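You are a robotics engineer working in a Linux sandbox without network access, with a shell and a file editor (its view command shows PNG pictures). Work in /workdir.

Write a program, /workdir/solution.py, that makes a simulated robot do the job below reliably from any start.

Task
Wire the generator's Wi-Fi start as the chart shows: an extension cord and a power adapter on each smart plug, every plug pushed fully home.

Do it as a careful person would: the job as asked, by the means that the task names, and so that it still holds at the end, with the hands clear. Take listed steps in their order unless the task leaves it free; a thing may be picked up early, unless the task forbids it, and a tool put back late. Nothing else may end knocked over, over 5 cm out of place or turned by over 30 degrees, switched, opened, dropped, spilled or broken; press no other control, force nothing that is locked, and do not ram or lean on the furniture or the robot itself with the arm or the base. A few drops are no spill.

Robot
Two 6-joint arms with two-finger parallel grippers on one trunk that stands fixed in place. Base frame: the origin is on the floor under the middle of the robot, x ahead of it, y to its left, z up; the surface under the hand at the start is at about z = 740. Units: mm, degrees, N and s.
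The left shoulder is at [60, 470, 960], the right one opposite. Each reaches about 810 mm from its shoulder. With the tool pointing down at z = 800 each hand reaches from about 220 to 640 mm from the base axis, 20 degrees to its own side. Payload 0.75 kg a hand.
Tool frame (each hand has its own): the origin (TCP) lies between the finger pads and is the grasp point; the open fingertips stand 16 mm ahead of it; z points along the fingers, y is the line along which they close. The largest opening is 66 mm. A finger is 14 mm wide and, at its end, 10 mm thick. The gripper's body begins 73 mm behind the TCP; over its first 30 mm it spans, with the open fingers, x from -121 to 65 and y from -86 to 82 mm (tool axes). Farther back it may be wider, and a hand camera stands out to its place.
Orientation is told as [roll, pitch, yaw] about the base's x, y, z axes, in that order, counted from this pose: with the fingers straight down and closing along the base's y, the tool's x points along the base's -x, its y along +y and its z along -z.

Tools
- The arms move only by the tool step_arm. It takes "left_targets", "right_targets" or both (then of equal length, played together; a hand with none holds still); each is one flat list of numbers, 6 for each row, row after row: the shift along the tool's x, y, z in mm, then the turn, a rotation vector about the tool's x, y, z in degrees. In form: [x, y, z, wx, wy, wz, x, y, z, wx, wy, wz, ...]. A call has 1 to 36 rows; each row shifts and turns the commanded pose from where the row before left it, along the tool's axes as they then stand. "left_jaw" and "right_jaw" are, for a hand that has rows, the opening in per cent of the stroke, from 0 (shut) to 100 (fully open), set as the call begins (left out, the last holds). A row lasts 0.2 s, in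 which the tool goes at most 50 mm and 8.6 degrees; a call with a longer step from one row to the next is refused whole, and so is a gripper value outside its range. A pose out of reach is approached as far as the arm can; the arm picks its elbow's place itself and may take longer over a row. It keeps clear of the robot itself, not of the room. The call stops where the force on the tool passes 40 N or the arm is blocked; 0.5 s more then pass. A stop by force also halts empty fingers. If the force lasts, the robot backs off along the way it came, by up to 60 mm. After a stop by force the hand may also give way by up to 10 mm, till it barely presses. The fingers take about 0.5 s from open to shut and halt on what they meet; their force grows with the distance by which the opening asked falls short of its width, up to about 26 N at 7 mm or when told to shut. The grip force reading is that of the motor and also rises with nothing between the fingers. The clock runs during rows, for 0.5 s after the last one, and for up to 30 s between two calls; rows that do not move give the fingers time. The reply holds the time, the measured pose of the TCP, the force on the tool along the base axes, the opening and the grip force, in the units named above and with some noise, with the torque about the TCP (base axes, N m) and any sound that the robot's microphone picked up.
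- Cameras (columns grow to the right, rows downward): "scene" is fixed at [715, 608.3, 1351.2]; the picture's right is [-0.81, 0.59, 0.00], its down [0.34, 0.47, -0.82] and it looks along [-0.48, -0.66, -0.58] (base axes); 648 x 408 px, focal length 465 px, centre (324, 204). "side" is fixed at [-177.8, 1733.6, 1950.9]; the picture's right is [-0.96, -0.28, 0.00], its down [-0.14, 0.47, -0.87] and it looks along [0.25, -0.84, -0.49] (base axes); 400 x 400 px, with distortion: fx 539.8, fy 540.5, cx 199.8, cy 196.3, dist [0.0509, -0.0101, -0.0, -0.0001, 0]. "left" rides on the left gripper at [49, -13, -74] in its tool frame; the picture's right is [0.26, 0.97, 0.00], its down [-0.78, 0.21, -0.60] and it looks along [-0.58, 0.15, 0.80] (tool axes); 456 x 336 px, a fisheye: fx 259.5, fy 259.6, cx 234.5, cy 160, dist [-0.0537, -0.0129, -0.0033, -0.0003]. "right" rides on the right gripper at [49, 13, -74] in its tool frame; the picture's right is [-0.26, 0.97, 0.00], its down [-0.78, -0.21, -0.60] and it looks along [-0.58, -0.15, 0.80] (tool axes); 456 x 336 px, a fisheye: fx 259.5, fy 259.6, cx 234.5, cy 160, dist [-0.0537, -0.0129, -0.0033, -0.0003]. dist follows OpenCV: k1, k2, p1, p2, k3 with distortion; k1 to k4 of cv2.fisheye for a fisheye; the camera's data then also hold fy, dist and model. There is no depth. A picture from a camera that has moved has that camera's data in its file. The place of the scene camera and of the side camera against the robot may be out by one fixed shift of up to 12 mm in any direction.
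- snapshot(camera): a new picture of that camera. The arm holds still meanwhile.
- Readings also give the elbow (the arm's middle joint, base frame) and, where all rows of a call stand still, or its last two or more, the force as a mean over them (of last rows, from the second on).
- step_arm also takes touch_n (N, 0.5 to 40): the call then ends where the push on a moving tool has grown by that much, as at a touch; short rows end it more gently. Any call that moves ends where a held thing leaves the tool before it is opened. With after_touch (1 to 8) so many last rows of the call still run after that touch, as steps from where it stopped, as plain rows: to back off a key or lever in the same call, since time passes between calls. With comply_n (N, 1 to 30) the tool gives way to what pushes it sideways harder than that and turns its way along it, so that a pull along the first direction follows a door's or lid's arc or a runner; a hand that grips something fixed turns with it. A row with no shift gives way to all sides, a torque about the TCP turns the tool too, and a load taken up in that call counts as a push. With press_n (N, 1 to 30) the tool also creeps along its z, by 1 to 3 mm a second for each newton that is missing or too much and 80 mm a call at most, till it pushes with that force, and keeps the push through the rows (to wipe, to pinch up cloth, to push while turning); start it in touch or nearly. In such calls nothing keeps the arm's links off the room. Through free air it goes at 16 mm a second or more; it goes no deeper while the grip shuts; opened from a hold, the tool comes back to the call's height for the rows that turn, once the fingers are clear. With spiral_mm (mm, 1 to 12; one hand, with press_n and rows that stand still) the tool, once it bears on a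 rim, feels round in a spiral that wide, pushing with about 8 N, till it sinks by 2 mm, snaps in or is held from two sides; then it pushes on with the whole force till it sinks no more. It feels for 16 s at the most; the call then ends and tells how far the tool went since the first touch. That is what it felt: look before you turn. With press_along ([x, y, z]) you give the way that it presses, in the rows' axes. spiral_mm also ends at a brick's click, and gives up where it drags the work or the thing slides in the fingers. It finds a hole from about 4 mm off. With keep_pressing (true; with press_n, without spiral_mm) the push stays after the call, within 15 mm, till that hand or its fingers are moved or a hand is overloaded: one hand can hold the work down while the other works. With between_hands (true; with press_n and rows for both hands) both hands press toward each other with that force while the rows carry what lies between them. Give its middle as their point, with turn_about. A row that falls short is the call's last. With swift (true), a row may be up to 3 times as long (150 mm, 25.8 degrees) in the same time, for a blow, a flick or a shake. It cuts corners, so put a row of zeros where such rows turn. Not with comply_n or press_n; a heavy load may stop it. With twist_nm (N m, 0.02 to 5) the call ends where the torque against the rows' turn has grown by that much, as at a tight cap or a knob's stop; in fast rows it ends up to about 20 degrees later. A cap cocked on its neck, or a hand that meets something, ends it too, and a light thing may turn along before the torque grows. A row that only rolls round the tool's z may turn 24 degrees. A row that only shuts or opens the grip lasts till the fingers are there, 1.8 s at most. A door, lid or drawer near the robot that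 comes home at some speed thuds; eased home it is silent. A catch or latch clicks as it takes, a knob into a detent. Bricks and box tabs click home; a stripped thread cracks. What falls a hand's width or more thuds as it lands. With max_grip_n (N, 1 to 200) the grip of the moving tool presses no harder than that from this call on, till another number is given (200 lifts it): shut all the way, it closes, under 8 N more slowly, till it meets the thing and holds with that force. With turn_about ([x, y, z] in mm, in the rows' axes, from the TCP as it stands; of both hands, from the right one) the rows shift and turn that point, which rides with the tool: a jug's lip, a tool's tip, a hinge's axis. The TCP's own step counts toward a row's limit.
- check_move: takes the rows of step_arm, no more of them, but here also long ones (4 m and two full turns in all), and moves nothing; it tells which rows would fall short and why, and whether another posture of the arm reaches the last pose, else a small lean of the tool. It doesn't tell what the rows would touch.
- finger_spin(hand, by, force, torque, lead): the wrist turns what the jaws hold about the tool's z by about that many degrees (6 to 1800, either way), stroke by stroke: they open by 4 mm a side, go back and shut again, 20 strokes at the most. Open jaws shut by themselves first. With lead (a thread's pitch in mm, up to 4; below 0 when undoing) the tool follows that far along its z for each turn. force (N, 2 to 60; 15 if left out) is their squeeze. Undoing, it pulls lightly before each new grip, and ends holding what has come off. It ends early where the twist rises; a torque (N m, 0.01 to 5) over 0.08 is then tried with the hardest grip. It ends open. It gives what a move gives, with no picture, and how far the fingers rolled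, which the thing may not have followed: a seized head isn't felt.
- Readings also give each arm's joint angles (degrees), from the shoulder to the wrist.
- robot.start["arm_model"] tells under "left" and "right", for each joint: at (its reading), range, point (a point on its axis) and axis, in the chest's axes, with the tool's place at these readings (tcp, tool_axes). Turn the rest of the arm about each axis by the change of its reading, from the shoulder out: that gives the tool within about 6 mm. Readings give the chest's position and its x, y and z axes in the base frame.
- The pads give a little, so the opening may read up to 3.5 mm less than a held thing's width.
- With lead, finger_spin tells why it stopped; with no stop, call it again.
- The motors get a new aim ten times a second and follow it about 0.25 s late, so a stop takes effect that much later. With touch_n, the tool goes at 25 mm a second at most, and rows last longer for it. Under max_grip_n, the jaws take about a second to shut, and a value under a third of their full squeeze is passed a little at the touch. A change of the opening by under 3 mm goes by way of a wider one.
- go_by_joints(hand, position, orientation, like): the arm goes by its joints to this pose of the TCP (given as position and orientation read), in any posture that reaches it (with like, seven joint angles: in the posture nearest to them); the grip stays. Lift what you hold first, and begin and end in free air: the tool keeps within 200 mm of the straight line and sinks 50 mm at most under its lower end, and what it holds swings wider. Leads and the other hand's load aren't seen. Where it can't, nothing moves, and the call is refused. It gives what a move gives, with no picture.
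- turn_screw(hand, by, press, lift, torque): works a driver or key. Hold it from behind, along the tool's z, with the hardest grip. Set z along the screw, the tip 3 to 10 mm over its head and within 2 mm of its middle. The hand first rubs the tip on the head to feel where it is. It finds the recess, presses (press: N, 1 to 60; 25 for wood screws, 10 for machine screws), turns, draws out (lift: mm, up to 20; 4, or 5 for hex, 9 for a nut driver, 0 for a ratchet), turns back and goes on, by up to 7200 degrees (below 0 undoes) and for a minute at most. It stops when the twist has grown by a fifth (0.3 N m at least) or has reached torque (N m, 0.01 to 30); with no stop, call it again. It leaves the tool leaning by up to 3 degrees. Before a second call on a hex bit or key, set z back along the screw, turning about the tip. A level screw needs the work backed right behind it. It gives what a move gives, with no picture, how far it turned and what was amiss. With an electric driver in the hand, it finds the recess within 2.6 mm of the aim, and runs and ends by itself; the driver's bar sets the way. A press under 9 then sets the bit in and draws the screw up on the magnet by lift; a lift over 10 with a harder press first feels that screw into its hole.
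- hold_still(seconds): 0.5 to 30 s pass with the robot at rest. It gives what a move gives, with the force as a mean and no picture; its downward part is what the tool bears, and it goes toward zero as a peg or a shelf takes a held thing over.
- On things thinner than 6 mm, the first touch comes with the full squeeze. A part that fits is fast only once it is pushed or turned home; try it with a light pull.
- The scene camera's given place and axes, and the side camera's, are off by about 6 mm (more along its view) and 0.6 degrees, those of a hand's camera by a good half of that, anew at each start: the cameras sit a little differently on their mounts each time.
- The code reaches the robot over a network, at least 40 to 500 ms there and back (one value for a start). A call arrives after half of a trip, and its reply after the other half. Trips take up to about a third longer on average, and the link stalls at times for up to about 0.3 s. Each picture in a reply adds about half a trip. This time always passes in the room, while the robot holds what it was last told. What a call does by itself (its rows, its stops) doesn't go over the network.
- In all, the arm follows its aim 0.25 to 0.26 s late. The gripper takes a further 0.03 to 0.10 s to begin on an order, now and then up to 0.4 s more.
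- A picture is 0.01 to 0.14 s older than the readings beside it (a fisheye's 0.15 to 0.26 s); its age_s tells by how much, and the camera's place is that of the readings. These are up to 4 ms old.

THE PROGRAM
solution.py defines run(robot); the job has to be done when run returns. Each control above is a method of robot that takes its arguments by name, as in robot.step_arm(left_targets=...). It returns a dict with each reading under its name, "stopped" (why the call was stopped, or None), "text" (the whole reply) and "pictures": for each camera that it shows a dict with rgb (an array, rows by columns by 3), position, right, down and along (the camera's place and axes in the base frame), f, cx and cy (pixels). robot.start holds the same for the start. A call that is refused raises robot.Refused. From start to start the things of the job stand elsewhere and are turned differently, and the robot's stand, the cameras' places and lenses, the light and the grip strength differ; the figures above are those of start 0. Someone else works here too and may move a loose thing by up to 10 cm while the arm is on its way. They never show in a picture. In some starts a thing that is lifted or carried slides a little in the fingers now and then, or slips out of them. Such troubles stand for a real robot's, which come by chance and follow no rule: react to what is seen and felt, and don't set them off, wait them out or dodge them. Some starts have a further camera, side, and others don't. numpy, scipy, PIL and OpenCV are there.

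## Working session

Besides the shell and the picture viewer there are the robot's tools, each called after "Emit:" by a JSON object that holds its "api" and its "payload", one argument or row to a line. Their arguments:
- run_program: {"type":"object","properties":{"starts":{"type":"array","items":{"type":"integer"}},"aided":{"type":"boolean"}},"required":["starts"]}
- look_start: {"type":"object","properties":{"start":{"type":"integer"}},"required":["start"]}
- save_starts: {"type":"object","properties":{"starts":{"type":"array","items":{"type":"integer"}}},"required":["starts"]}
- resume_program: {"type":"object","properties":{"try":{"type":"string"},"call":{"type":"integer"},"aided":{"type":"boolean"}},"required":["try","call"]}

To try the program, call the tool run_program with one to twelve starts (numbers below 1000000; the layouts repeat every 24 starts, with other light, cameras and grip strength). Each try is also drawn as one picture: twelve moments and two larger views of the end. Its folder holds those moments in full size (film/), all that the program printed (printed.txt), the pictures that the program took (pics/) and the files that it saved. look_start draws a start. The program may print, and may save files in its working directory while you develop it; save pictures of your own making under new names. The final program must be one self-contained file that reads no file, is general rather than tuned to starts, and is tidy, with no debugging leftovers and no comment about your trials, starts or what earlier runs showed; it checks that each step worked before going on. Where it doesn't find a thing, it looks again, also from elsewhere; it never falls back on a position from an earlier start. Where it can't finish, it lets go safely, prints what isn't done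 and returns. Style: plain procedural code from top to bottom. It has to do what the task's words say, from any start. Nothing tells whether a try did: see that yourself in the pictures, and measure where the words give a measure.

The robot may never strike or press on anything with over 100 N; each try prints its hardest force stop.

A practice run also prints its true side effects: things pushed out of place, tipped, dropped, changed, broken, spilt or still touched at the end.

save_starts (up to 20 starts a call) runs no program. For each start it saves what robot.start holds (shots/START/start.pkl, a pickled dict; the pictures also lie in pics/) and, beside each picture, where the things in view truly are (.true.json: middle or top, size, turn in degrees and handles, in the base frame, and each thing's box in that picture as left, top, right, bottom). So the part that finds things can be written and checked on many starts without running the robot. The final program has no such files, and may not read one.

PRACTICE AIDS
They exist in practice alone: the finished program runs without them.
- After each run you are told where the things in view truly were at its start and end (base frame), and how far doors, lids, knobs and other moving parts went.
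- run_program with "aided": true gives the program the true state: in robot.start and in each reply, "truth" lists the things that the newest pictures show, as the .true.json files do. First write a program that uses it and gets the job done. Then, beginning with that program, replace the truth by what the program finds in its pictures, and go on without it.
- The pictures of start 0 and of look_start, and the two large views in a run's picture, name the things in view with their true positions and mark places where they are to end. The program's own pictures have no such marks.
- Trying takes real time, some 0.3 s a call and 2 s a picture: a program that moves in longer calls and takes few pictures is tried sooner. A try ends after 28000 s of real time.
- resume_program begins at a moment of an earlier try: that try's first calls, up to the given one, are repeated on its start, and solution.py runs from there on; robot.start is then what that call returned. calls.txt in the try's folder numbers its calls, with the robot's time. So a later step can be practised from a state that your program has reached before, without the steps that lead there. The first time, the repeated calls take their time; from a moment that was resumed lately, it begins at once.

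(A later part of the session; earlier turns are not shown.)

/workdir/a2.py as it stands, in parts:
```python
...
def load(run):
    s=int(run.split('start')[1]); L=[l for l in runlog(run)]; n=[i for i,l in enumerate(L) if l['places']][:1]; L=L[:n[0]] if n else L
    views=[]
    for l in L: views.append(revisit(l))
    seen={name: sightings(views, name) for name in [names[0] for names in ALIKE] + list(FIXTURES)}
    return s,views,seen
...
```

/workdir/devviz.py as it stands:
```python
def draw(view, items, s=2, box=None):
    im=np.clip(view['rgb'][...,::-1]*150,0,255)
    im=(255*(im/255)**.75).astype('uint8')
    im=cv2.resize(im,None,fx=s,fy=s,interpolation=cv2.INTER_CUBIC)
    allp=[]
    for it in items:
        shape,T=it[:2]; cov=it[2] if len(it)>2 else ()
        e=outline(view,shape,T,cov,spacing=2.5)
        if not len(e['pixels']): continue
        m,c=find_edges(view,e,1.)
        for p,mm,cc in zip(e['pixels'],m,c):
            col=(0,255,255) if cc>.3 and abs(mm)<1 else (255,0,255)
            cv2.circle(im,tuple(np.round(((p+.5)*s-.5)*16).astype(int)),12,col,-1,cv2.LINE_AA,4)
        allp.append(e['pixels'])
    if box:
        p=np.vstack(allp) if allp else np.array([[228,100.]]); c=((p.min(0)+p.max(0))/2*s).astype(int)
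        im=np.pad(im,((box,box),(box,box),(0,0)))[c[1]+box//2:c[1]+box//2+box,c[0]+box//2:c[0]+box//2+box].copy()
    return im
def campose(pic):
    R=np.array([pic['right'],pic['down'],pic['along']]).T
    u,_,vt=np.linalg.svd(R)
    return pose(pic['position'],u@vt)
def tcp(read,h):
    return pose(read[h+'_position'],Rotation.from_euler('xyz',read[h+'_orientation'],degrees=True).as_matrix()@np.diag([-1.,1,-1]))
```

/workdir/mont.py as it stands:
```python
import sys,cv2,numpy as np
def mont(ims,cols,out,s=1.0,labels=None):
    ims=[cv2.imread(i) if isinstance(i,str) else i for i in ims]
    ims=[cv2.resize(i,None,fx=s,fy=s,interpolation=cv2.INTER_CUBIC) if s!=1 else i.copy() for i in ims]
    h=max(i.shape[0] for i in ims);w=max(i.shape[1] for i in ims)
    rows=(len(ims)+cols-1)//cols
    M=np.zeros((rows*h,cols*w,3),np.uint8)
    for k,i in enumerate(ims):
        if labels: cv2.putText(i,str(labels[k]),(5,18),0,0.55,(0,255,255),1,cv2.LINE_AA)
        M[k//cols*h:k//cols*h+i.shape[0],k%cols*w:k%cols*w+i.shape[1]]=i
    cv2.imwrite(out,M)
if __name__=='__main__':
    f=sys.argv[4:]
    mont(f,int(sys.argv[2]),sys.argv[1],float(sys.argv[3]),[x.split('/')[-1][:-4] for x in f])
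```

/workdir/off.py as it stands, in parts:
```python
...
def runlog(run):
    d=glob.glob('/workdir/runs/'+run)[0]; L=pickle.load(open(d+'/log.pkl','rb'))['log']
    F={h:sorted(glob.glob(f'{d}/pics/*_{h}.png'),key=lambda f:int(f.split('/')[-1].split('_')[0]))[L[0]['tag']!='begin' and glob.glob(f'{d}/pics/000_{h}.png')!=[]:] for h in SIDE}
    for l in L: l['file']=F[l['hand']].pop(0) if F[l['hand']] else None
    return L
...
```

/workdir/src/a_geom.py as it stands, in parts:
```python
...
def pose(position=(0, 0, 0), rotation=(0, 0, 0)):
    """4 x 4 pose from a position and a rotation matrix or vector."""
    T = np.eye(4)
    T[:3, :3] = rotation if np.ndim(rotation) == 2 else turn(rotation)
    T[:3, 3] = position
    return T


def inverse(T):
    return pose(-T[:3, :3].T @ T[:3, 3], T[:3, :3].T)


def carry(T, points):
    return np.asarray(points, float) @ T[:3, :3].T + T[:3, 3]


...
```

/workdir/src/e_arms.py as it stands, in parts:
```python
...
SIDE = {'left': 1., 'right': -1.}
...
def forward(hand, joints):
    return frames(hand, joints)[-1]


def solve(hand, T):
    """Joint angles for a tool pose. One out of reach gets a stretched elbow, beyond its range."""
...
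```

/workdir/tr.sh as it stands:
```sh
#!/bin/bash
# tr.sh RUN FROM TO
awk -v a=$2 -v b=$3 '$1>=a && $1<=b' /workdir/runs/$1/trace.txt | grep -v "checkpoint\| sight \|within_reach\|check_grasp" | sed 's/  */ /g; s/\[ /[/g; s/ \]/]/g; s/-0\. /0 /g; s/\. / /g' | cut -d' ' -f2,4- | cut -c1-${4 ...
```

View /workdir/v/a.png

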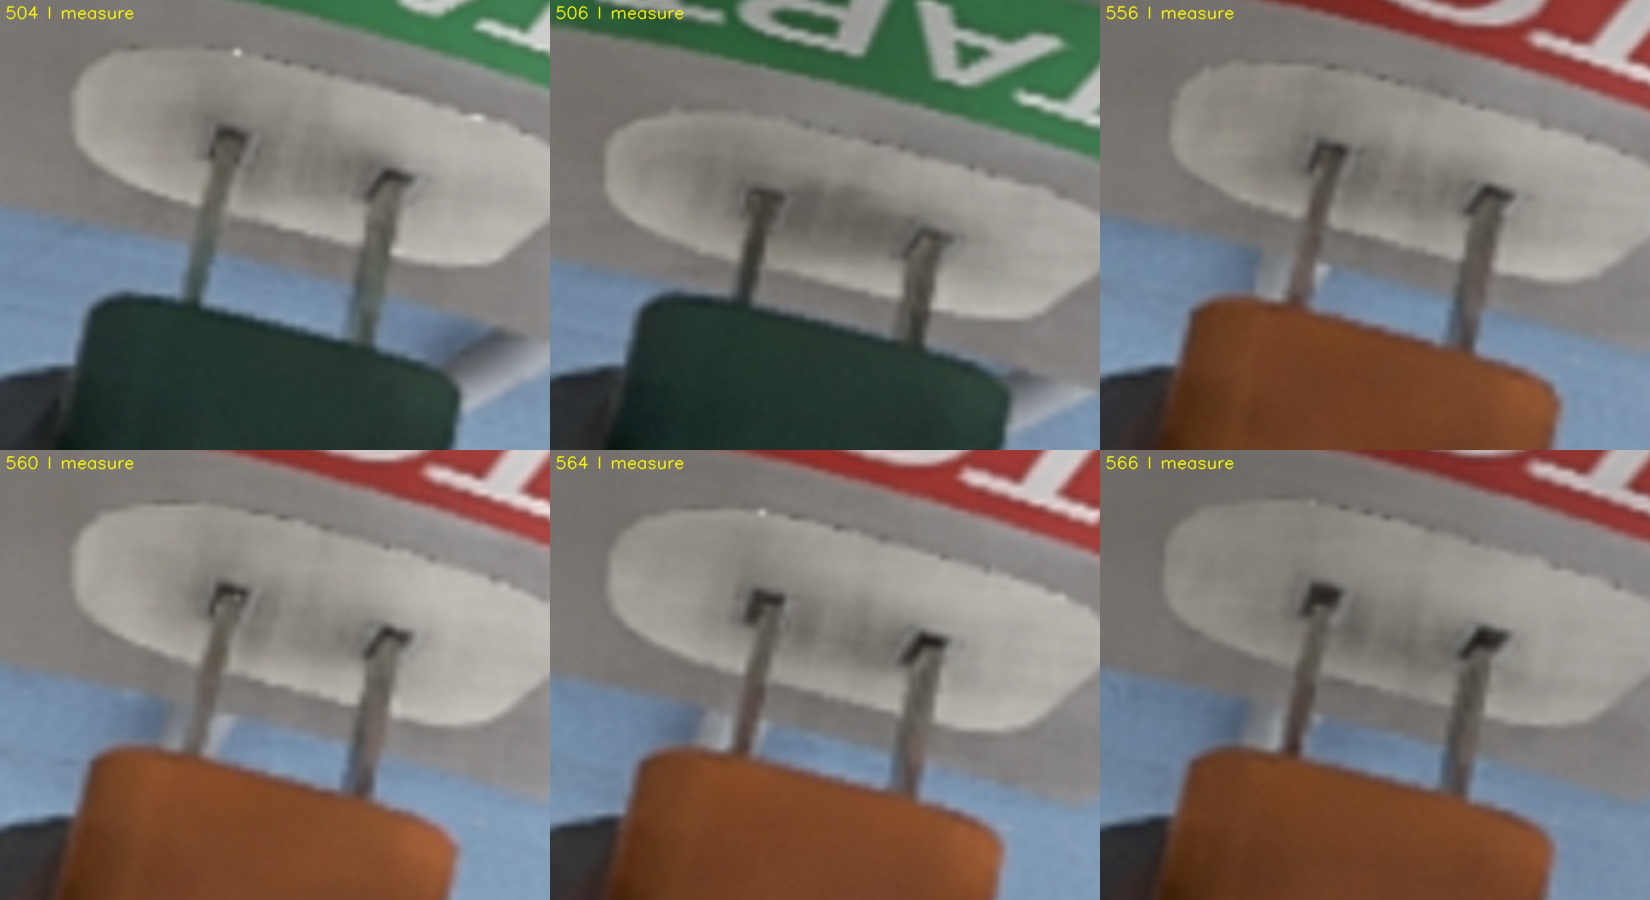

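```bash
cd /workdir && cat > s14.py <<'E'
exec(open('off.py').read())
import re
np.set_printoptions(precision=2,suppress=True,linewidth=220,sign=' ',floatmode='fixed')
for run,a,b in (('027_start3',33,62),('027_start3',548,582),('027_start2',622,650)):
    L=[l for l in runlog(run) if a<=l['call']<=b and l['tag']=='measure']
    tr=open(f'runs/{run}/trace.txt').read().split('\n')
    ru={int(t.split()[0]) for t in tr if 'run_up' in t}
    h=L[0]['hand']; print(run,h,'q',L[0]['joints'])
    q=L[0]['joints']+L[0]['arms'][h]['bias']; T=forward(h,q); print('rate/mm',solve(h,pose((0,0,-1))@T)-q)
    for p,l in zip(L,L[1:]):
        k='run ' if l['call']-1 in ru else 'PUSH'
        print(l['call'],k,'lead',l['arms'][h]['aim']-l['joints'], *(['dq',l['joints']-p['joints'],'daim',l['arms'][h]['aim']-p['arms'][h]['aim']] if k=='PUSH' else []))
E
python3 s14.py
```

```text
027_start3 right q [   3.85   39.84    1.97   66.06   41.21 -108.43]
rate/mm [ 0.00  0.13 -0.01  0.12 -0.05 -0.17]
35 run  lead [-0.18  0.26 -0.02  0.34 -0.64 -0.45]
37 PUSH lead [-0.14  0.87  0.31 -0.86 -0.40 -0.02] dq [-0.05  0.52 -0.08  1.29 -0.57 -1.19] daim [-0.01  1.13  0.26  0.08 -0.34 -0.76]
39 run  lead [-0.18  0.20 -0.08 -0.07 -0.56 -0.23]
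41 PUSH lead [-0.21  0.79  0.32 -0.83 -0.47 -0.57] dq [ 0.02  0.32 -0.13  0.65 -0.34 -0.17] daim [-0.01  0.91  0.26 -0.11 -0.25 -0.50]
43 run  lead [-0.22  0.43 -0.10  0.20 -0.50 -0.24]
45 PUSH lead [-0.24  1.03  0.31 -0.53 -0.47 -0.47] dq [ 0.01  0.52 -0.15  0.82 -0.36 -0.55] daim [-0.01  1.12  0.25  0.09 -0.32 -0.78]
47 run  lead [ 0.05  0.45 -0.18  0.09 -0.64 -0.24]
49 run  lead [-0.14  0.49 -0.30  0.16 -0.68 -0.38]
51 run  lead [-0.20  0.46 -0.41 -0.01 -0.40 -0.27]
53 PUSH lead [-0.19  1.00  0.01 -1.11 -0.42  0.20] dq [-0.02  0.35 -0.15  0.97 -0.23 -0.93] daim [-0.01  0.88  0.26 -0.13 -0.24 -0.46]
55 run  lead [-0.06  0.38 -0.48 -0.36 -0.62  0.16]
57 PUSH lead [-0.24  0.97  0.02 -0.92 -0.21  0.09] dq [ 0.17  0.26 -0.24  0.39 -0.64 -0.32] daim [-0.01  0.84  0.26 -0.18 -0.23 -0.39]
59 run  lead [-0.06  0.43 -0.28  0.21 -0.77 -0.44]
61 PUSH lead [-0.09  1.04 -0.02 -0.95 -0.55  0.24] dq [ 0.02  0.37 -0.00  1.11 -0.48 -1.26] daim [-0.01  0.98  0.25 -0.05 -0.27 -0.58]
027_start3 left q [ -28.18   34.70   18.25  127.48   25.06 -145.39]
rate/mm [ 0.00  0.15 -0.02  0.21  0.08 -0.24]
550 run  lead [ 0.01  0.39 -0.19  0.30  1.28 -0.14]
552 run  lead [-0.26  0.48 -0.29 -0.11  1.39  0.09]
554 run  lead [-0.16  0.49 -0.53 -0.75  0.86  0.91]
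556 PUSH lead [-0.05  1.07  0.05 -0.08  0.47  0.01] dq [-0.10  0.56 -0.35 -0.09  0.38  0.01] daim [ 0.01  1.14  0.23  0.58 -0.01 -0.90]
558 run  lead [-0.17  0.45 -0.20 -0.22  0.77  0.39]
560 run  lead [-0.28  0.41 -0.41 -1.07  1.19  1.04]
562 PUSH lead [-0.27  0.81  0.29 -1.11  0.47  0.89] dq [ 0.00  0.53 -0.43  0.40  0.61 -0.51] daim [ 0.01  0.94  0.27  0.37 -0.11 -0.66]
564 run  lead [-0.24  0.30 -0.25 -0.05  1.08  0.17]
566 PUSH lead [-0.12  0.78  0.47  0.53  0.51 -0.49] dq [-0.12  0.36 -0.44 -0.35  0.41  0.16] daim [ 0.01  0.84  0.28  0.23 -0.15 -0.50]
568 run  lead [-0.36  0.47 -0.18  0.18  1.34 -0.13]
570 PUSH lead [-0.25  0.88  0.21 -1.12  0.40  1.00] dq [-0.10  0.65 -0.12  1.94  0.87 -2.09] daim [ 0.01  1.06  0.26  0.65 -0.06 -0.96]
572 run  lead [-0.10  0.15 -0.10  0.53  0.76 -0.24]
574 PUSH lead [-0.20  0.73  0.22 -1.07  0.39  1.00] dq [ 0.10  0.23 -0.03  1.83  0.21 -1.76] daim [ 0.01  0.81  0.29  0.23 -0.16 -0.52]
576 run  lead [-0.14  0.45 -0.33  0.10  1.24 -0.00]
578 run  lead [-0.08  0.34 -0.24  0.69  0.87 -0.79]
580 PUSH lead [-0.18  0.83  0.31 -0.30  0.60  0.08] dq [ 0.10  0.48 -0.27  1.58  0.16 -1.79] daim [ 0.01  0.97  0.28  0.58 -0.11 -0.92]
582 run  lead [-0.26  0.39 -0.06  0.31  0.96 -0.12]
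027_start2 left q [ -31.91   38.64    8.95  102.67   28.58 -127.35]
rate/mm [ 0.00  0.14 -0.02  0.22  0.03 -0.25]
624 run  lead [ 0.28  0.07 -0.26  0.86  0.33  0.28]
626 run  lead [ 0.20 -0.01 -0.12  0.58  0.53  0.66]
628 run  lead [ 0.15  0.00 -0.15  0.60  0.54  0.56]
630 PUSH lead [ 0.27  0.55  0.23 -0.96 -0.13  1.61] dq [-0.13  0.50 -0.13  2.00  0.55 -1.88] daim [-0.01  1.05  0.26  0.44 -0.12 -0.84]
632 run  lead [ 0.03 -0.11  0.15  0.59  0.83  0.46]
634 run  lead [ 0.07 -0.22  0.36  1.43  0.72 -0.31]
636 run  lead [ 0.06 -0.16  0.09 -0.50  0.67  1.44]
638 run  lead [ 0.14 -0.22  0.21  0.72  0.64  0.28]
640 PUSH lead [ 0.31  0.29  0.69  0.14 -0.23  0.84] dq [-0.17  0.50 -0.22  0.92  0.74 -1.31] daim [-0.01  1.00  0.26  0.34 -0.13 -0.74]
642 run  lead [ 0.19 -0.26  0.10  0.23  0.48  0.97]
644 PUSH lead [ 0.33  0.24  0.73  0.22 -0.23  0.56] dq [-0.15  0.48 -0.37  0.28  0.56 -0.26] daim [-0.01  0.98  0.26  0.27 -0.14 -0.67]
646 run  lead [ 0.31 -0.36  0.43  0.53  0.12  0.91]
648 run  lead [ 0.18 -0.44  0.50  0.40  0.50  0.63]
650 run  lead [ 0.12 -0.19  0.25  0.74  0.46  0.41]
```

```bash
cd /workdir && for r in "027_start2 255 266" "027_start2 292 300" "027_start2 400 410" "027_start3 352 362" "027_start3 632 642"; do echo == $r; ./tr.sh $r 140 | grep -v "^[0-9]* find" | tail -9; done; python3 show.py 027_start2 '[263,264,297,298,407,408]' .9; cp v/a.png v/b.png;  python3 show.py 027_start3 '[359,360,639,640]' .9; python3 -c "
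import cv2,numpy as np
a,b=cv2.imread('v/a.png'),cv2.imread('v/b.png'); w=max(a.shape[1],b.shape[1]); f=lambda i:np.pad(i,((0,0),(0,w-i.shape[1]),(0,0))); cv2.imwrite('v/a.png',np.vstack([f(b),f(a)]))"
```

```text
== 027_start2 255 266
257 pads [-17.7 5 -2.2] lean 34
257 stand_by right
258 pick left orange socket 0
260 take left orange socket G((-14, 0) f0 s10 t32) True
262 fit m0.94 sh1.00 d [0.2 0.1 0 0.3 -0.1 -0.1]
263 run_up miss [0 1.4 1.9 -0.2 0 -0.2]
264 fit m0.90 sh1.00 d [-0.1 0 0.8 -0.3 -0.1 0.]
265 TROUBLE something is in the way at the orange socket
265 recover
== 027_start2 292 300
292 pick left orange socket 0
294 take left orange socket G((-14, 0) f0 s10 t32) True
296 fit m0.94 sh1.00 d [-0.2 -0.3 0.4 -0.8 0.3 -0.1]
297 run_up miss [-0.9 -0.4 1.2 0.2 0 0.1]
298 fit m0.91 sh1.00 d [0.1 -0.1 0.9 -0.2 -0.2 0.1]
299 TROUBLE something is in the way at the orange socket
299 recover
== 027_start2 400 410
401 fetch left orange plug  0
401 park left
404 take right orange plug G((-14, 0) f180 s-12 t35) False
406 fit m0.96 sh1.00 d [0 -0.7 0 -0.6 -0.9 0.7]
407 run_up miss [-1.2 0.5 1.4 -0.2 -0.7 0.1]
408 fit m0.89 sh1.00 d [0 0.3 -0.3 0.9 1.2 -0.3]
409 TROUBLE something is in the way at the orange plug
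409 recover
410 let_go right
== 027_start3 352 362
354 take left orange socket G((-40, 0) f0 s0 t0) False
356 fit m0.90 sh1.00 d [-0.1 0.6 0.8 0.7 -0.9 0.5]
357 run_up miss [0.3 0.4 3.1 -0.1 -0.2 -0.3]
358 fit m0.87 sh1.00 d [-0.1 0 0.5 0.4 0.2 -0.7]
359 run_up miss [-0.2 0 0.9 -0.3 0 0.1]
360 fit m0.82 sh1.00 d [-2.6 -0.4 -1.7 5.7 -0.2 -0.3]
361 TROUBLE something is in the way at the orange socket
361 recover
362 let_go right
== 027_start3 632 642
632 let_go left
636 take left orange plug G((-14, 0) f0 s0 t35) True
638 fit m0.87 sh1.00 d [2.2 -0.2 1.9 -1.1 -0.4 -0.3]
639 run_up miss [1.4 -0.9 0.1 -0.4 0.2 -0.4]
640 fit m0.82 sh1.00 d [-0.5 -0.2 1.6 2.5 -0.5 0.9]
641 TROUBLE something is in the way at the orange plug
641 recover
642 let_go right
```

View /workdir/v/a.png

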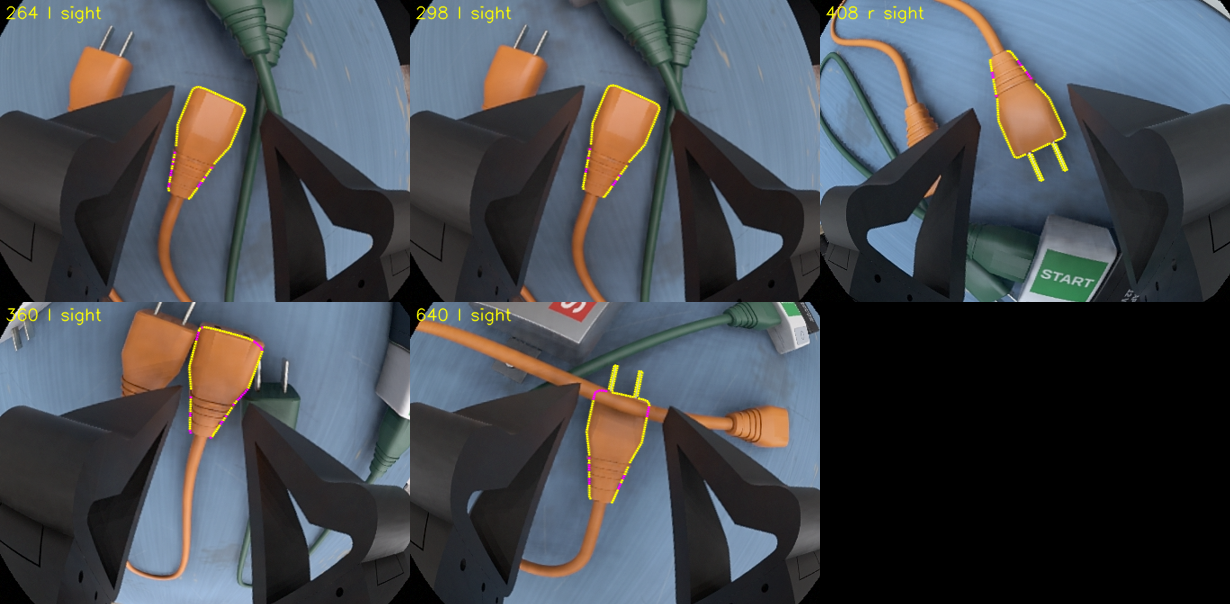

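```bash
cd /workdir && python3 -c "
import cv2,numpy as np
a=cv2.imread('shots/0/pics/000_scene.png'); b=cv2.imread('shots/0/pics/000_side.png')
g=lambda i:(255*(cv2.resize(i,None,fx=1.7,fy=1.7,interpolation=cv2.INTER_CUBIC)/255).clip(0,1)**.6).astype('uint8')
a,b=g(a),g(b); cv2.imwrite('v/a.png',np.hstack([a[:680],b[:680]]))"; ls shots/0/pics; head -c 600 runs/027_start0/calls.txt; grep -n "body" runs/027_start0/trace.txt | head -3 | cut -c1-400
```

```text
000_left.json
000_left.png
000_left.true.json
000_right.json
000_right.png
000_right.true.json
000_scene.json
000_scene.png
000_scene.true.json
000_side.json
000_side.png
000_side.true.json
1 16.1 s step_arm
2 16.1 s snapshot
3 25.7 s step_arm
4 25.7 s snapshot
5 35.7 s step_arm
6 35.8 s snapshot
7 46.0 s step_arm
8 46.0 s snapshot
9 55.1 s step_arm
10 59.2 s step_arm
11 59.3 s snapshot
12 65.6 s step_arm
13 65.6 s snapshot
14 73.3 s step_arm
15 73.3 s snapshot
16 78.3 s step_arm
17 78.3 s snapshot
18 86.4 s step_arm
19 96.3 s step_arm
20 98.0 s step_arm
21 98.0 s snapshot
22 102.3 s step_arm
23 102.3 s snapshot
24 105.2 s step_arm
25 105.2 s snapshot
26 107.0 s step_arm
27 109.0 s step_arm
28 110.8 s step_arm
29 110.8 s snapshot
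30 118.2 s step_arm
31 118.3 s snapshot
32 120.3 s195: 153   359     TEXT ["left hand out of reach, approached as far as the arm can: row 2 (row 2: the arm would meet the robot's body; short by 4.0 mm and 0.0 degrees)"]
```

View /workdir/v/a.png

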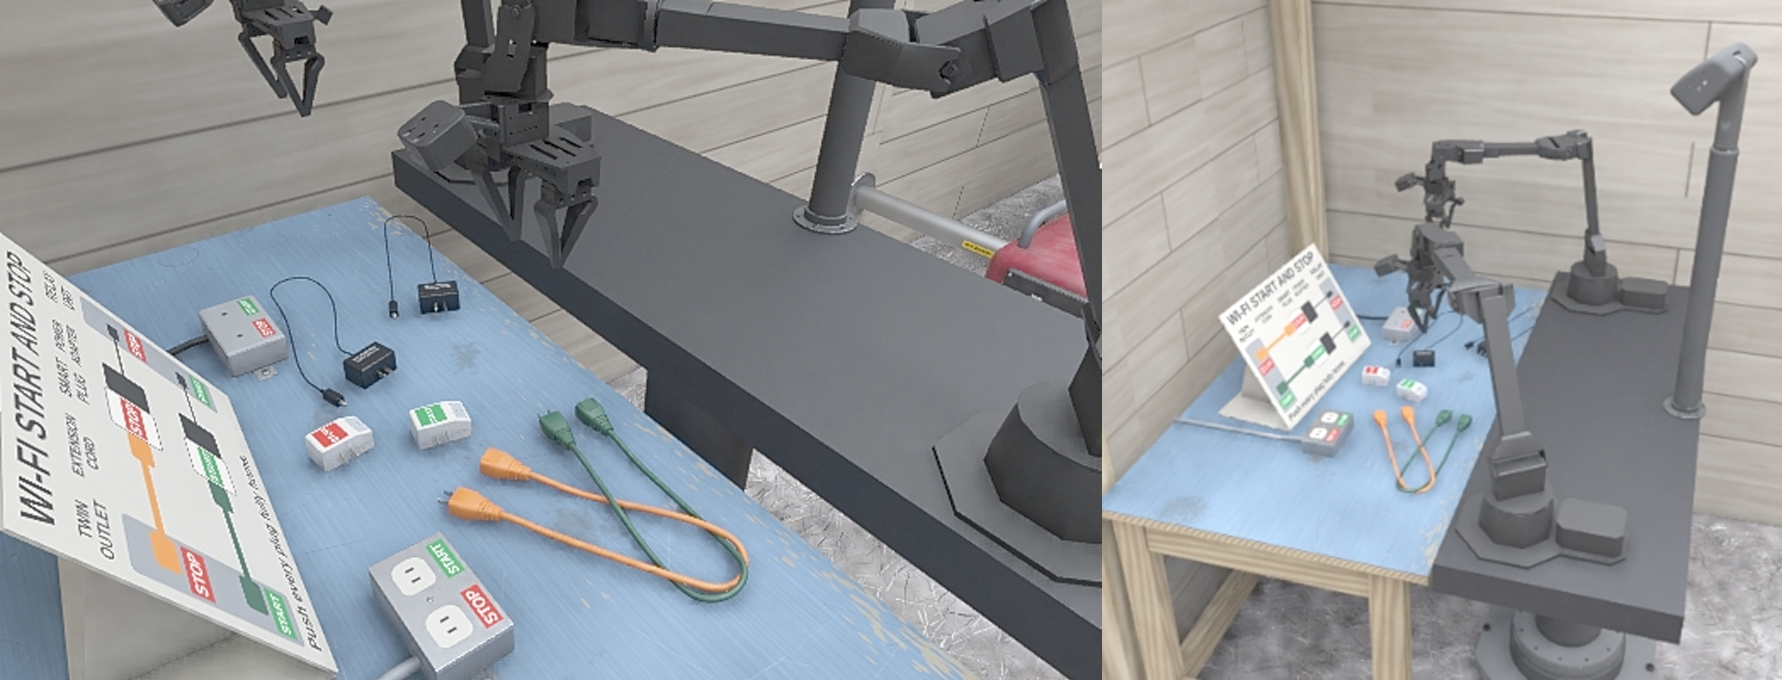

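```bash
cd /workdir && python3 -c "
import json,numpy as np
def ray(c,u,v):
    j=json.load(open(f'shots/0/pics/000_{c}.json')); d=np.array(j['along'])+(u/1.7-j['cx'])/j['f']*np.array(j['right'])+(v/1.7-j['cy'])/j['f']*np.array(j['down']); return np.array(j['position']),d/np.linalg.norm(d)
def tri(*R):
    A=sum(np.eye(3)-np.outer(d,d) for p,d in R); return np.linalg.solve(A,sum((np.eye(3)-np.outer(d,d))@p for p,d in R))
print(tri(ray('scene',393,152),ray('side',1548-1102,287)))
for c,u,v in (('scene',393,152),('scene',750,397),('scene',1100,632),('side',1435-1102,562),('side',1548-1102,287)):
    p,d=ray(c,u,v); print([(p+d*(z-p[2])/d[2]).round() for z in (820,833,850)])
"
```

```text
[ 186.23123096 -560.16210876  837.68150361]
[array([ 149., -659.,  820.]), array([ 163., -628.,  833.]), array([ 181., -588.,  850.])]
[array([156., 198., 820.]), array([170., 208., 833.]), array([187., 221., 850.])]
[array([154., 555., 820.]), array([168., 557., 833.]), array([186., 558., 850.])]
[array([173., 580., 820.]), array([169., 593., 833.]), array([163., 611., 850.])]
[array([ 183., -546.,  820.]), array([ 179., -520.,  833.]), array([ 173., -486.,  850.])]
```

```bash
cd /workdir && ./tr.sh 027_start0 50 200 140 | grep  "take\|put_down\|fetch\|TROUBLE\|plug_into\|join\|opening" | head -50; grep -m1 "True" runs/027_start0/trace.txt | cut -c1-700; grep "end: real" runs/027*/trace.txt
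```

```text
56 plug_into_box STOP barrel relay STOP
59 fetch right STOP barrel  0
59 take right STOP barrel G((-12, 0) f0 s0 t0) False
70 opening 11.9
70 put_down right [441 -209 746.]/92
76 fetch right STOP barrel  0
76 take right STOP barrel G((-12, 0) f0 s0 t12) False
83 opening 11.7
83 put_down right [385 -209 746.]/119
89 fetch right STOP barrel  0
89 take right STOP barrel G((-12, 0) f180 s0 t-43) False
98 opening 11.9
98 put_down right [361 -208 746.]/124
104 take right STOP barrel G((-12, 0) f0 s-5 t35) True
111 opening 12.1
129 join green socket 0 green smart plug [0 0 0.]/180
135 take right green smart plug G((-18.5, 5.1) f0 s0 t29) True
142 opening 61.1
146 take left green socket G((-14, 0) f0 s10 t43) True
153 TROUBLE the arm fell short
155 put_down right [336 -114 756.]/90
163 join green socket 0 green smart plug [0 0 0.]/180
169 take right green smart plug G((-18.5, 5.1) f0 s0 t32) True
178 opening 61.3
182 take left green socket G((-14, 0) f0 s5 t35) True
193 opening 26.1
  18    86   True [-0.3 -0.2 -0.3  0.6  0.3 -0.1] [ 0.  -0.  -0.1 -1.6  1.5  0. ] chart [612. -15. 740.]/-6 green socket [262.  46. 750.]/-96 green plug [310.  42. 750.]/-98 orange socket [405.  54. 750.]/-60 orange plug [462.  86. 751.]/-59 green smart plug [424.  -3. 755.]/77 red smart plug [523. -40. 755.]/97 START adapter [ 290. -241.  755.]/68 STOP adapter [ 426. -151.  755.]/107 START barrel [ 348. -269.  746.]/66 STOP barrel [ 487. -133.  746.]/107 outlet [547. 199. 779.]/-0 relay [ 547. -323.  777.]/-0
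runs/027_start0/trace.txt: 695  1529  end: real 1683 s, cpu 351 s
runs/027_start2/trace.txt: 725  1604  end: real 1663 s, cpu 297 s
runs/027_start3/trace.txt: 762  1590  end: real 1802 s, cpu 301 s
```

```bash
cd /workdir && cat > s15.py <<'E'
exec(open('off.py').read())
for run in ('027_start0','027_start2','027_start3'):
    L=runlog(run); print(run)
    last={}
    for i,l in enumerate(L):
        for h in SIDE:
            a=l['arms'][h]; n=a['holds']
            if n and (h not in last or last[h][0]!=n):
                last[h]=(n,[],l['call'],np.degrees(np.arcsin(l['places'][n][2,0])),l['places'][n][2,3]-740,a['hold'][4])
            if n: last[h][1].append((round(np.degrees(np.arcsin(a['grasp'][2,0])),1),carry(inverse(a['grasp']),(0,0,8))[[0,2]].round(1)))
            if not n and h in last:
                n,v,c,p,z,t=last.pop(h); print('%4d %-17s lying pitch %5.1f z %.1f tilt %d'%(c,n,p,z,t),*['%s%s'%x for x in (v[:3]+v[5:6]+v[-1:])])
E
python3 s15.py | sed 's/  */ /g'
```

```text
027_start0
 29 START barrel lying pitch -0.7 z 6.2 tilt 35 35.0[-16. 5.7] 28.1[-14.1 5.3] 37.8[-14.9 6.4] 37.5[-14.8 6.2] 37.5[-14.6 5.9]
 112 STOP barrel lying pitch 0.5 z 6.5 tilt 35 35.0[-16. 5.7] 35.6[-15.5 5.5] 35.3[-15.4 5.9] 35.5[-15.4 5.9] 35.5[-15.4 6. ]
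 143 green smart plug lying pitch 0.4 z 15.6 tilt 29 29.5[-17.3 -2.1] 29.3[-18.8 -4.6] 29.3[-18.8 -4.6] 29.3[-18.8 -4.6]
 194 green socket lying pitch 1.1 z 10.7 tilt 35 35.0[-15.4 2.1] 34.7[-15.3 0.9] 34.7[-15.3 0.9] 27.6[-15.7 -0.3] 32.5[-15.3 0.3]
 179 green smart plug lying pitch 0.4 z 15.6 tilt 32 32.0[-17.2 -2. ] 31.8[-18.6 -3.1] 31.8[-18.6 -3.1] 31.8[-18.6 -3.1] 31.7[-18.6 -3.1]
 268 green smart plug lying pitch -9.1 z 34.2 tilt 32 -32.0[-19.8 -2. ] -31.5[-21. -5.7] -31.5[-21. -5.7] -31.3[-20.9 -5.7] -31.3[-20.9 -5.7]
 257 START adapter lying pitch -0.3 z 14.9 tilt 39 39.0[-16.9 -1.4] 39.1[-16. -0.8] 39.1[-16. -0.8] 39.1[-16. -0.8] 39.1[-16.2 -0.9]
 333 orange socket lying pitch 2.4 z 11.0 tilt 32 32.0[-15.2 2. ] 31.6[-15.8 0.7] 31.6[-15.8 0.7] 31.4[-15.7 0.7] 31.1[-15.7 0.5]
 322 red smart plug lying pitch 0.5 z 15.7 tilt 35 35.0[-17.1 -1.9] 34.9[-15.8 -0.1] 34.9[-15.8 -0.1] 34.9[-15.8 -0.1] 35.0[-15.7 -0.2]
 379 STOP adapter lying pitch 0.3 z 15.1 tilt 29 29.5[-17.1 -1.6] 29.5[-17.2 -3.6] 29.5[-17.2 -3.6] 29.5[-17.2 -3.6] 29.5[-17.2 -3.6]
 419 STOP adapter lying pitch -1.9 z 14.4 tilt 35 35.0[-17. -1.4] 35.0[-16.4 -4.4] 35.0[-16.4 -4.4] 35.0[-16.4 -4.4]
 507 orange plug lying pitch 0.9 z 10.7 tilt 35 35.0[-15.4 2.1] 35.0[-14.7 1. ] 35.0[-14.7 1. ]
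 532 orange plug lying pitch 1.7 z 10.9 tilt 35 35.0[-15.4 2.1] 35.3[-13.8 1. ] 35.3[-13.8 1. ]
 661 orange plug lying pitch -0.7 z 10.3 tilt 39 39.0[-15.7 2.1] 38.4[-14. 0.7] 38.4[-14. 0.7]
027_start2
 31 START barrel lying pitch -1.0 z 6.2 tilt 35 35.0[-16. 5.7] 35.6[-17.1 4.9] 34.1[-17.4 5.7] 33.9[-17.3 5.5] 33.5[-17.3 5.7]
 74 STOP barrel lying pitch -0.4 z 6.3 tilt 35 35.0[-16. 5.7] 34.5[-15.5 3.9] 34.5[-15.5 4.7] 34.8[-15.5 4.9] 34.8[-15.5 4.9]
 116 green socket lying pitch -0.4 z 10.4 tilt 35 35.0[-15.4 2.1] 34.1[-16. 0.7] 34.1[-16. 0.7] 33.7[-16.1 0.6] 33.8[-16.2 0.5]
 103 green smart plug lying pitch -0.0 z 15.5 tilt 29 29.5[-17.3 -2.1] 29.7[-18. -2.3] 29.7[-18. -2.3] 29.7[-18. -2.3] 31.3[-18. 4.4]
 175 green smart plug lying pitch -8.2 z 34.4 tilt 35 -35.0[-19.9 -1.9] -35.0[-19. -6.] -35.0[-19. -6.] -34.9[-19.1 -6. ] -34.9[-19.1 -6.1]
 164 START adapter lying pitch -0.0 z 15.0 tilt 35 35.0[-17. -1.4] 34.5[-16.1 -1.9] 34.5[-16.1 -1.9] 34.5[-16.1 -1.9] 35.4[-16. -1.9]
 257 red smart plug lying pitch -0.2 z 15.4 tilt 35 35.0[-17.1 -1.9] 34.4[-17.7 -2.2] 34.4[-17.7 -2.2] 34.4[-17.7 -2.2]
 291 red smart plug lying pitch 0.1 z 15.5 tilt 35 35.0[-17.1 -1.9] 34.6[-17.7 -0.9] 34.6[-17.7 -0.9] 34.6[-17.7 -0.9]
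 340 red smart plug lying pitch -0.3 z 15.4 tilt 35 -35.0[-19.9 -1.9] -34.7[-20.4 -2.4] -34.7[-20.4 -2.4] -34.3[-20.3 -2.3] -34.1[-20.2 -2.3]
 323 STOP adapter lying pitch -0.2 z 14.9 tilt 35 35.0[-17. -1.4] 35.1[-16.2 -2.8] 35.1[-16.2 -2.8] 35.1[-16.2 -2.8] 35.4[-16.1 -2.9]
 458 orange plug lying pitch 0.3 z 16.2 tilt 32 32.0[-15.2 2. ] 31.5[-14.2 -1.3] 31.5[-14.2 -1.3]
 520 red smart plug lying pitch 0.1 z 15.5 tilt 35 35.0[-17.1 -1.9] 35.1[-16.2 -0.1] 35.1[-16.2 -0.1] 35.1[-16.2 -0.1] 35.1[-16.2 -0.1]
 618 orange plug lying pitch -2.2 z 10.0 tilt 35 35.0[-15.4 2.1] 34.9[-15.2 2.2] 34.2[-14.9 1.8] 34.0[-14.9 1.8] 32.1[-14.9 1.7]
027_start3
 29 START barrel lying pitch 0.7 z 6.6 tilt 35 35.0[-16. 5.7] 33.4[-14.3 6.6] 43.8[-15.3 6.8] 43.3[-15.2 7.1] 41.0[-15.1 7.4]
 94 START barrel lying pitch 0.9 z 6.6 tilt 32 32.0[-15.5 5.6] 31.8[-14.2 5.9] 31.8[-14.2 6.4] 31.8[-14.2 6.4] 31.6[-14.2 6.4]
 123 STOP barrel lying pitch -0.5 z 6.3 tilt 35 35.0[-16. 5.7] 34.6[-15.5 6.4] 45.1[-16.4 6.1] 44.8[-16.4 6.2] 42.2[-16. 6.1]
 200 STOP barrel lying pitch 0.2 z 6.5 tilt 35 35.0[-16. 5.7] 36.5[-14.6 3.5] 36.8[-14.5 3.3] 37.2[-14.7 3.1] 37.3[-14.7 3.3]
 250 green socket lying pitch 0.2 z 10.5 tilt 35 35.0[-15.4 2.1] 33.9[-15.6 2.7] 33.9[-15.6 2.7] 34.2[-15.6 2.7] 34.3[-15.7 2.9]
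 237 green smart plug lying pitch 0.1 z 15.6 tilt 35 35.0[-17.1 -1.9] 34.5[-17.8 0.2] 34.5[-17.8 0.2] 34.5[-17.8 0.2] 33.8[-17.9 0.4]
 316 green smart plug lying pitch -1.4 z 15.1 tilt 32 -32.0[-19.8 -2. ] -31.6[-17.3 -4.9] -31.6[-17.3 -4.9] -31.4[-17.3 -4.9] -31.3[-17.3 -4.9]
 305 START adapter lying pitch -0.1 z 15.0 tilt 35 35.0[-17. -1.4] 34.8[-17.2 -1.8] 34.8[-17.2 -1.8] 34.8[-17.2 -1.8] 35.1[-17.1 -1.8]
 425 red smart plug lying pitch -0.8 z 15.3 tilt 35 -35.0[-19.9 -1.9] -35.4[-20.5 -2.5] -35.4[-20.5 -2.5] -35.4[-20.5 -2.5] -35.7[-20.6 -2.5]
 411 STOP adapter lying pitch -0.2 z 14.9 tilt 32 32.0[-17.1 -1.5] 31.6[-21. -3.4] 31.6[-21. -3.4] 31.6[-21. -3.4] 33.2[-20.6 -3.4]
 490 green plug lying pitch -0.3 z 10.4 tilt 35 35.0[-15.4 2.1] 34.9[-15.7 1.7] 34.4[-15.7 1.8] 34.2[-15.7 1.7] 34.4[-15.6 1.7]
 544 orange plug lying pitch 0.6 z 10.6 tilt 35 35.0[-15.4 2.1] 34.9[-15.8 2.7] 33.8[-15.7 2.8] 34.2[-15.7 2.9] 39.5[-15.8 3.5]
 675 orange socket lying pitch 1.2 z 10.8 tilt 35 35.0[-15.4 2.1] 35.5[-14.8 0.7] 35.5[-14.8 0.7] 35.2[-14.7 0.6] 35.3[-14.7 0.5]
 664 red smart plug lying pitch 0.6 z 15.7 tilt 35 35.0[-17.1 -1.9] 35.3[-16.3 -2.7] 35.3[-16.3 -2.7] 35.3[-16.3 -2.7] 34.9[-16.3 -2.7]
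```

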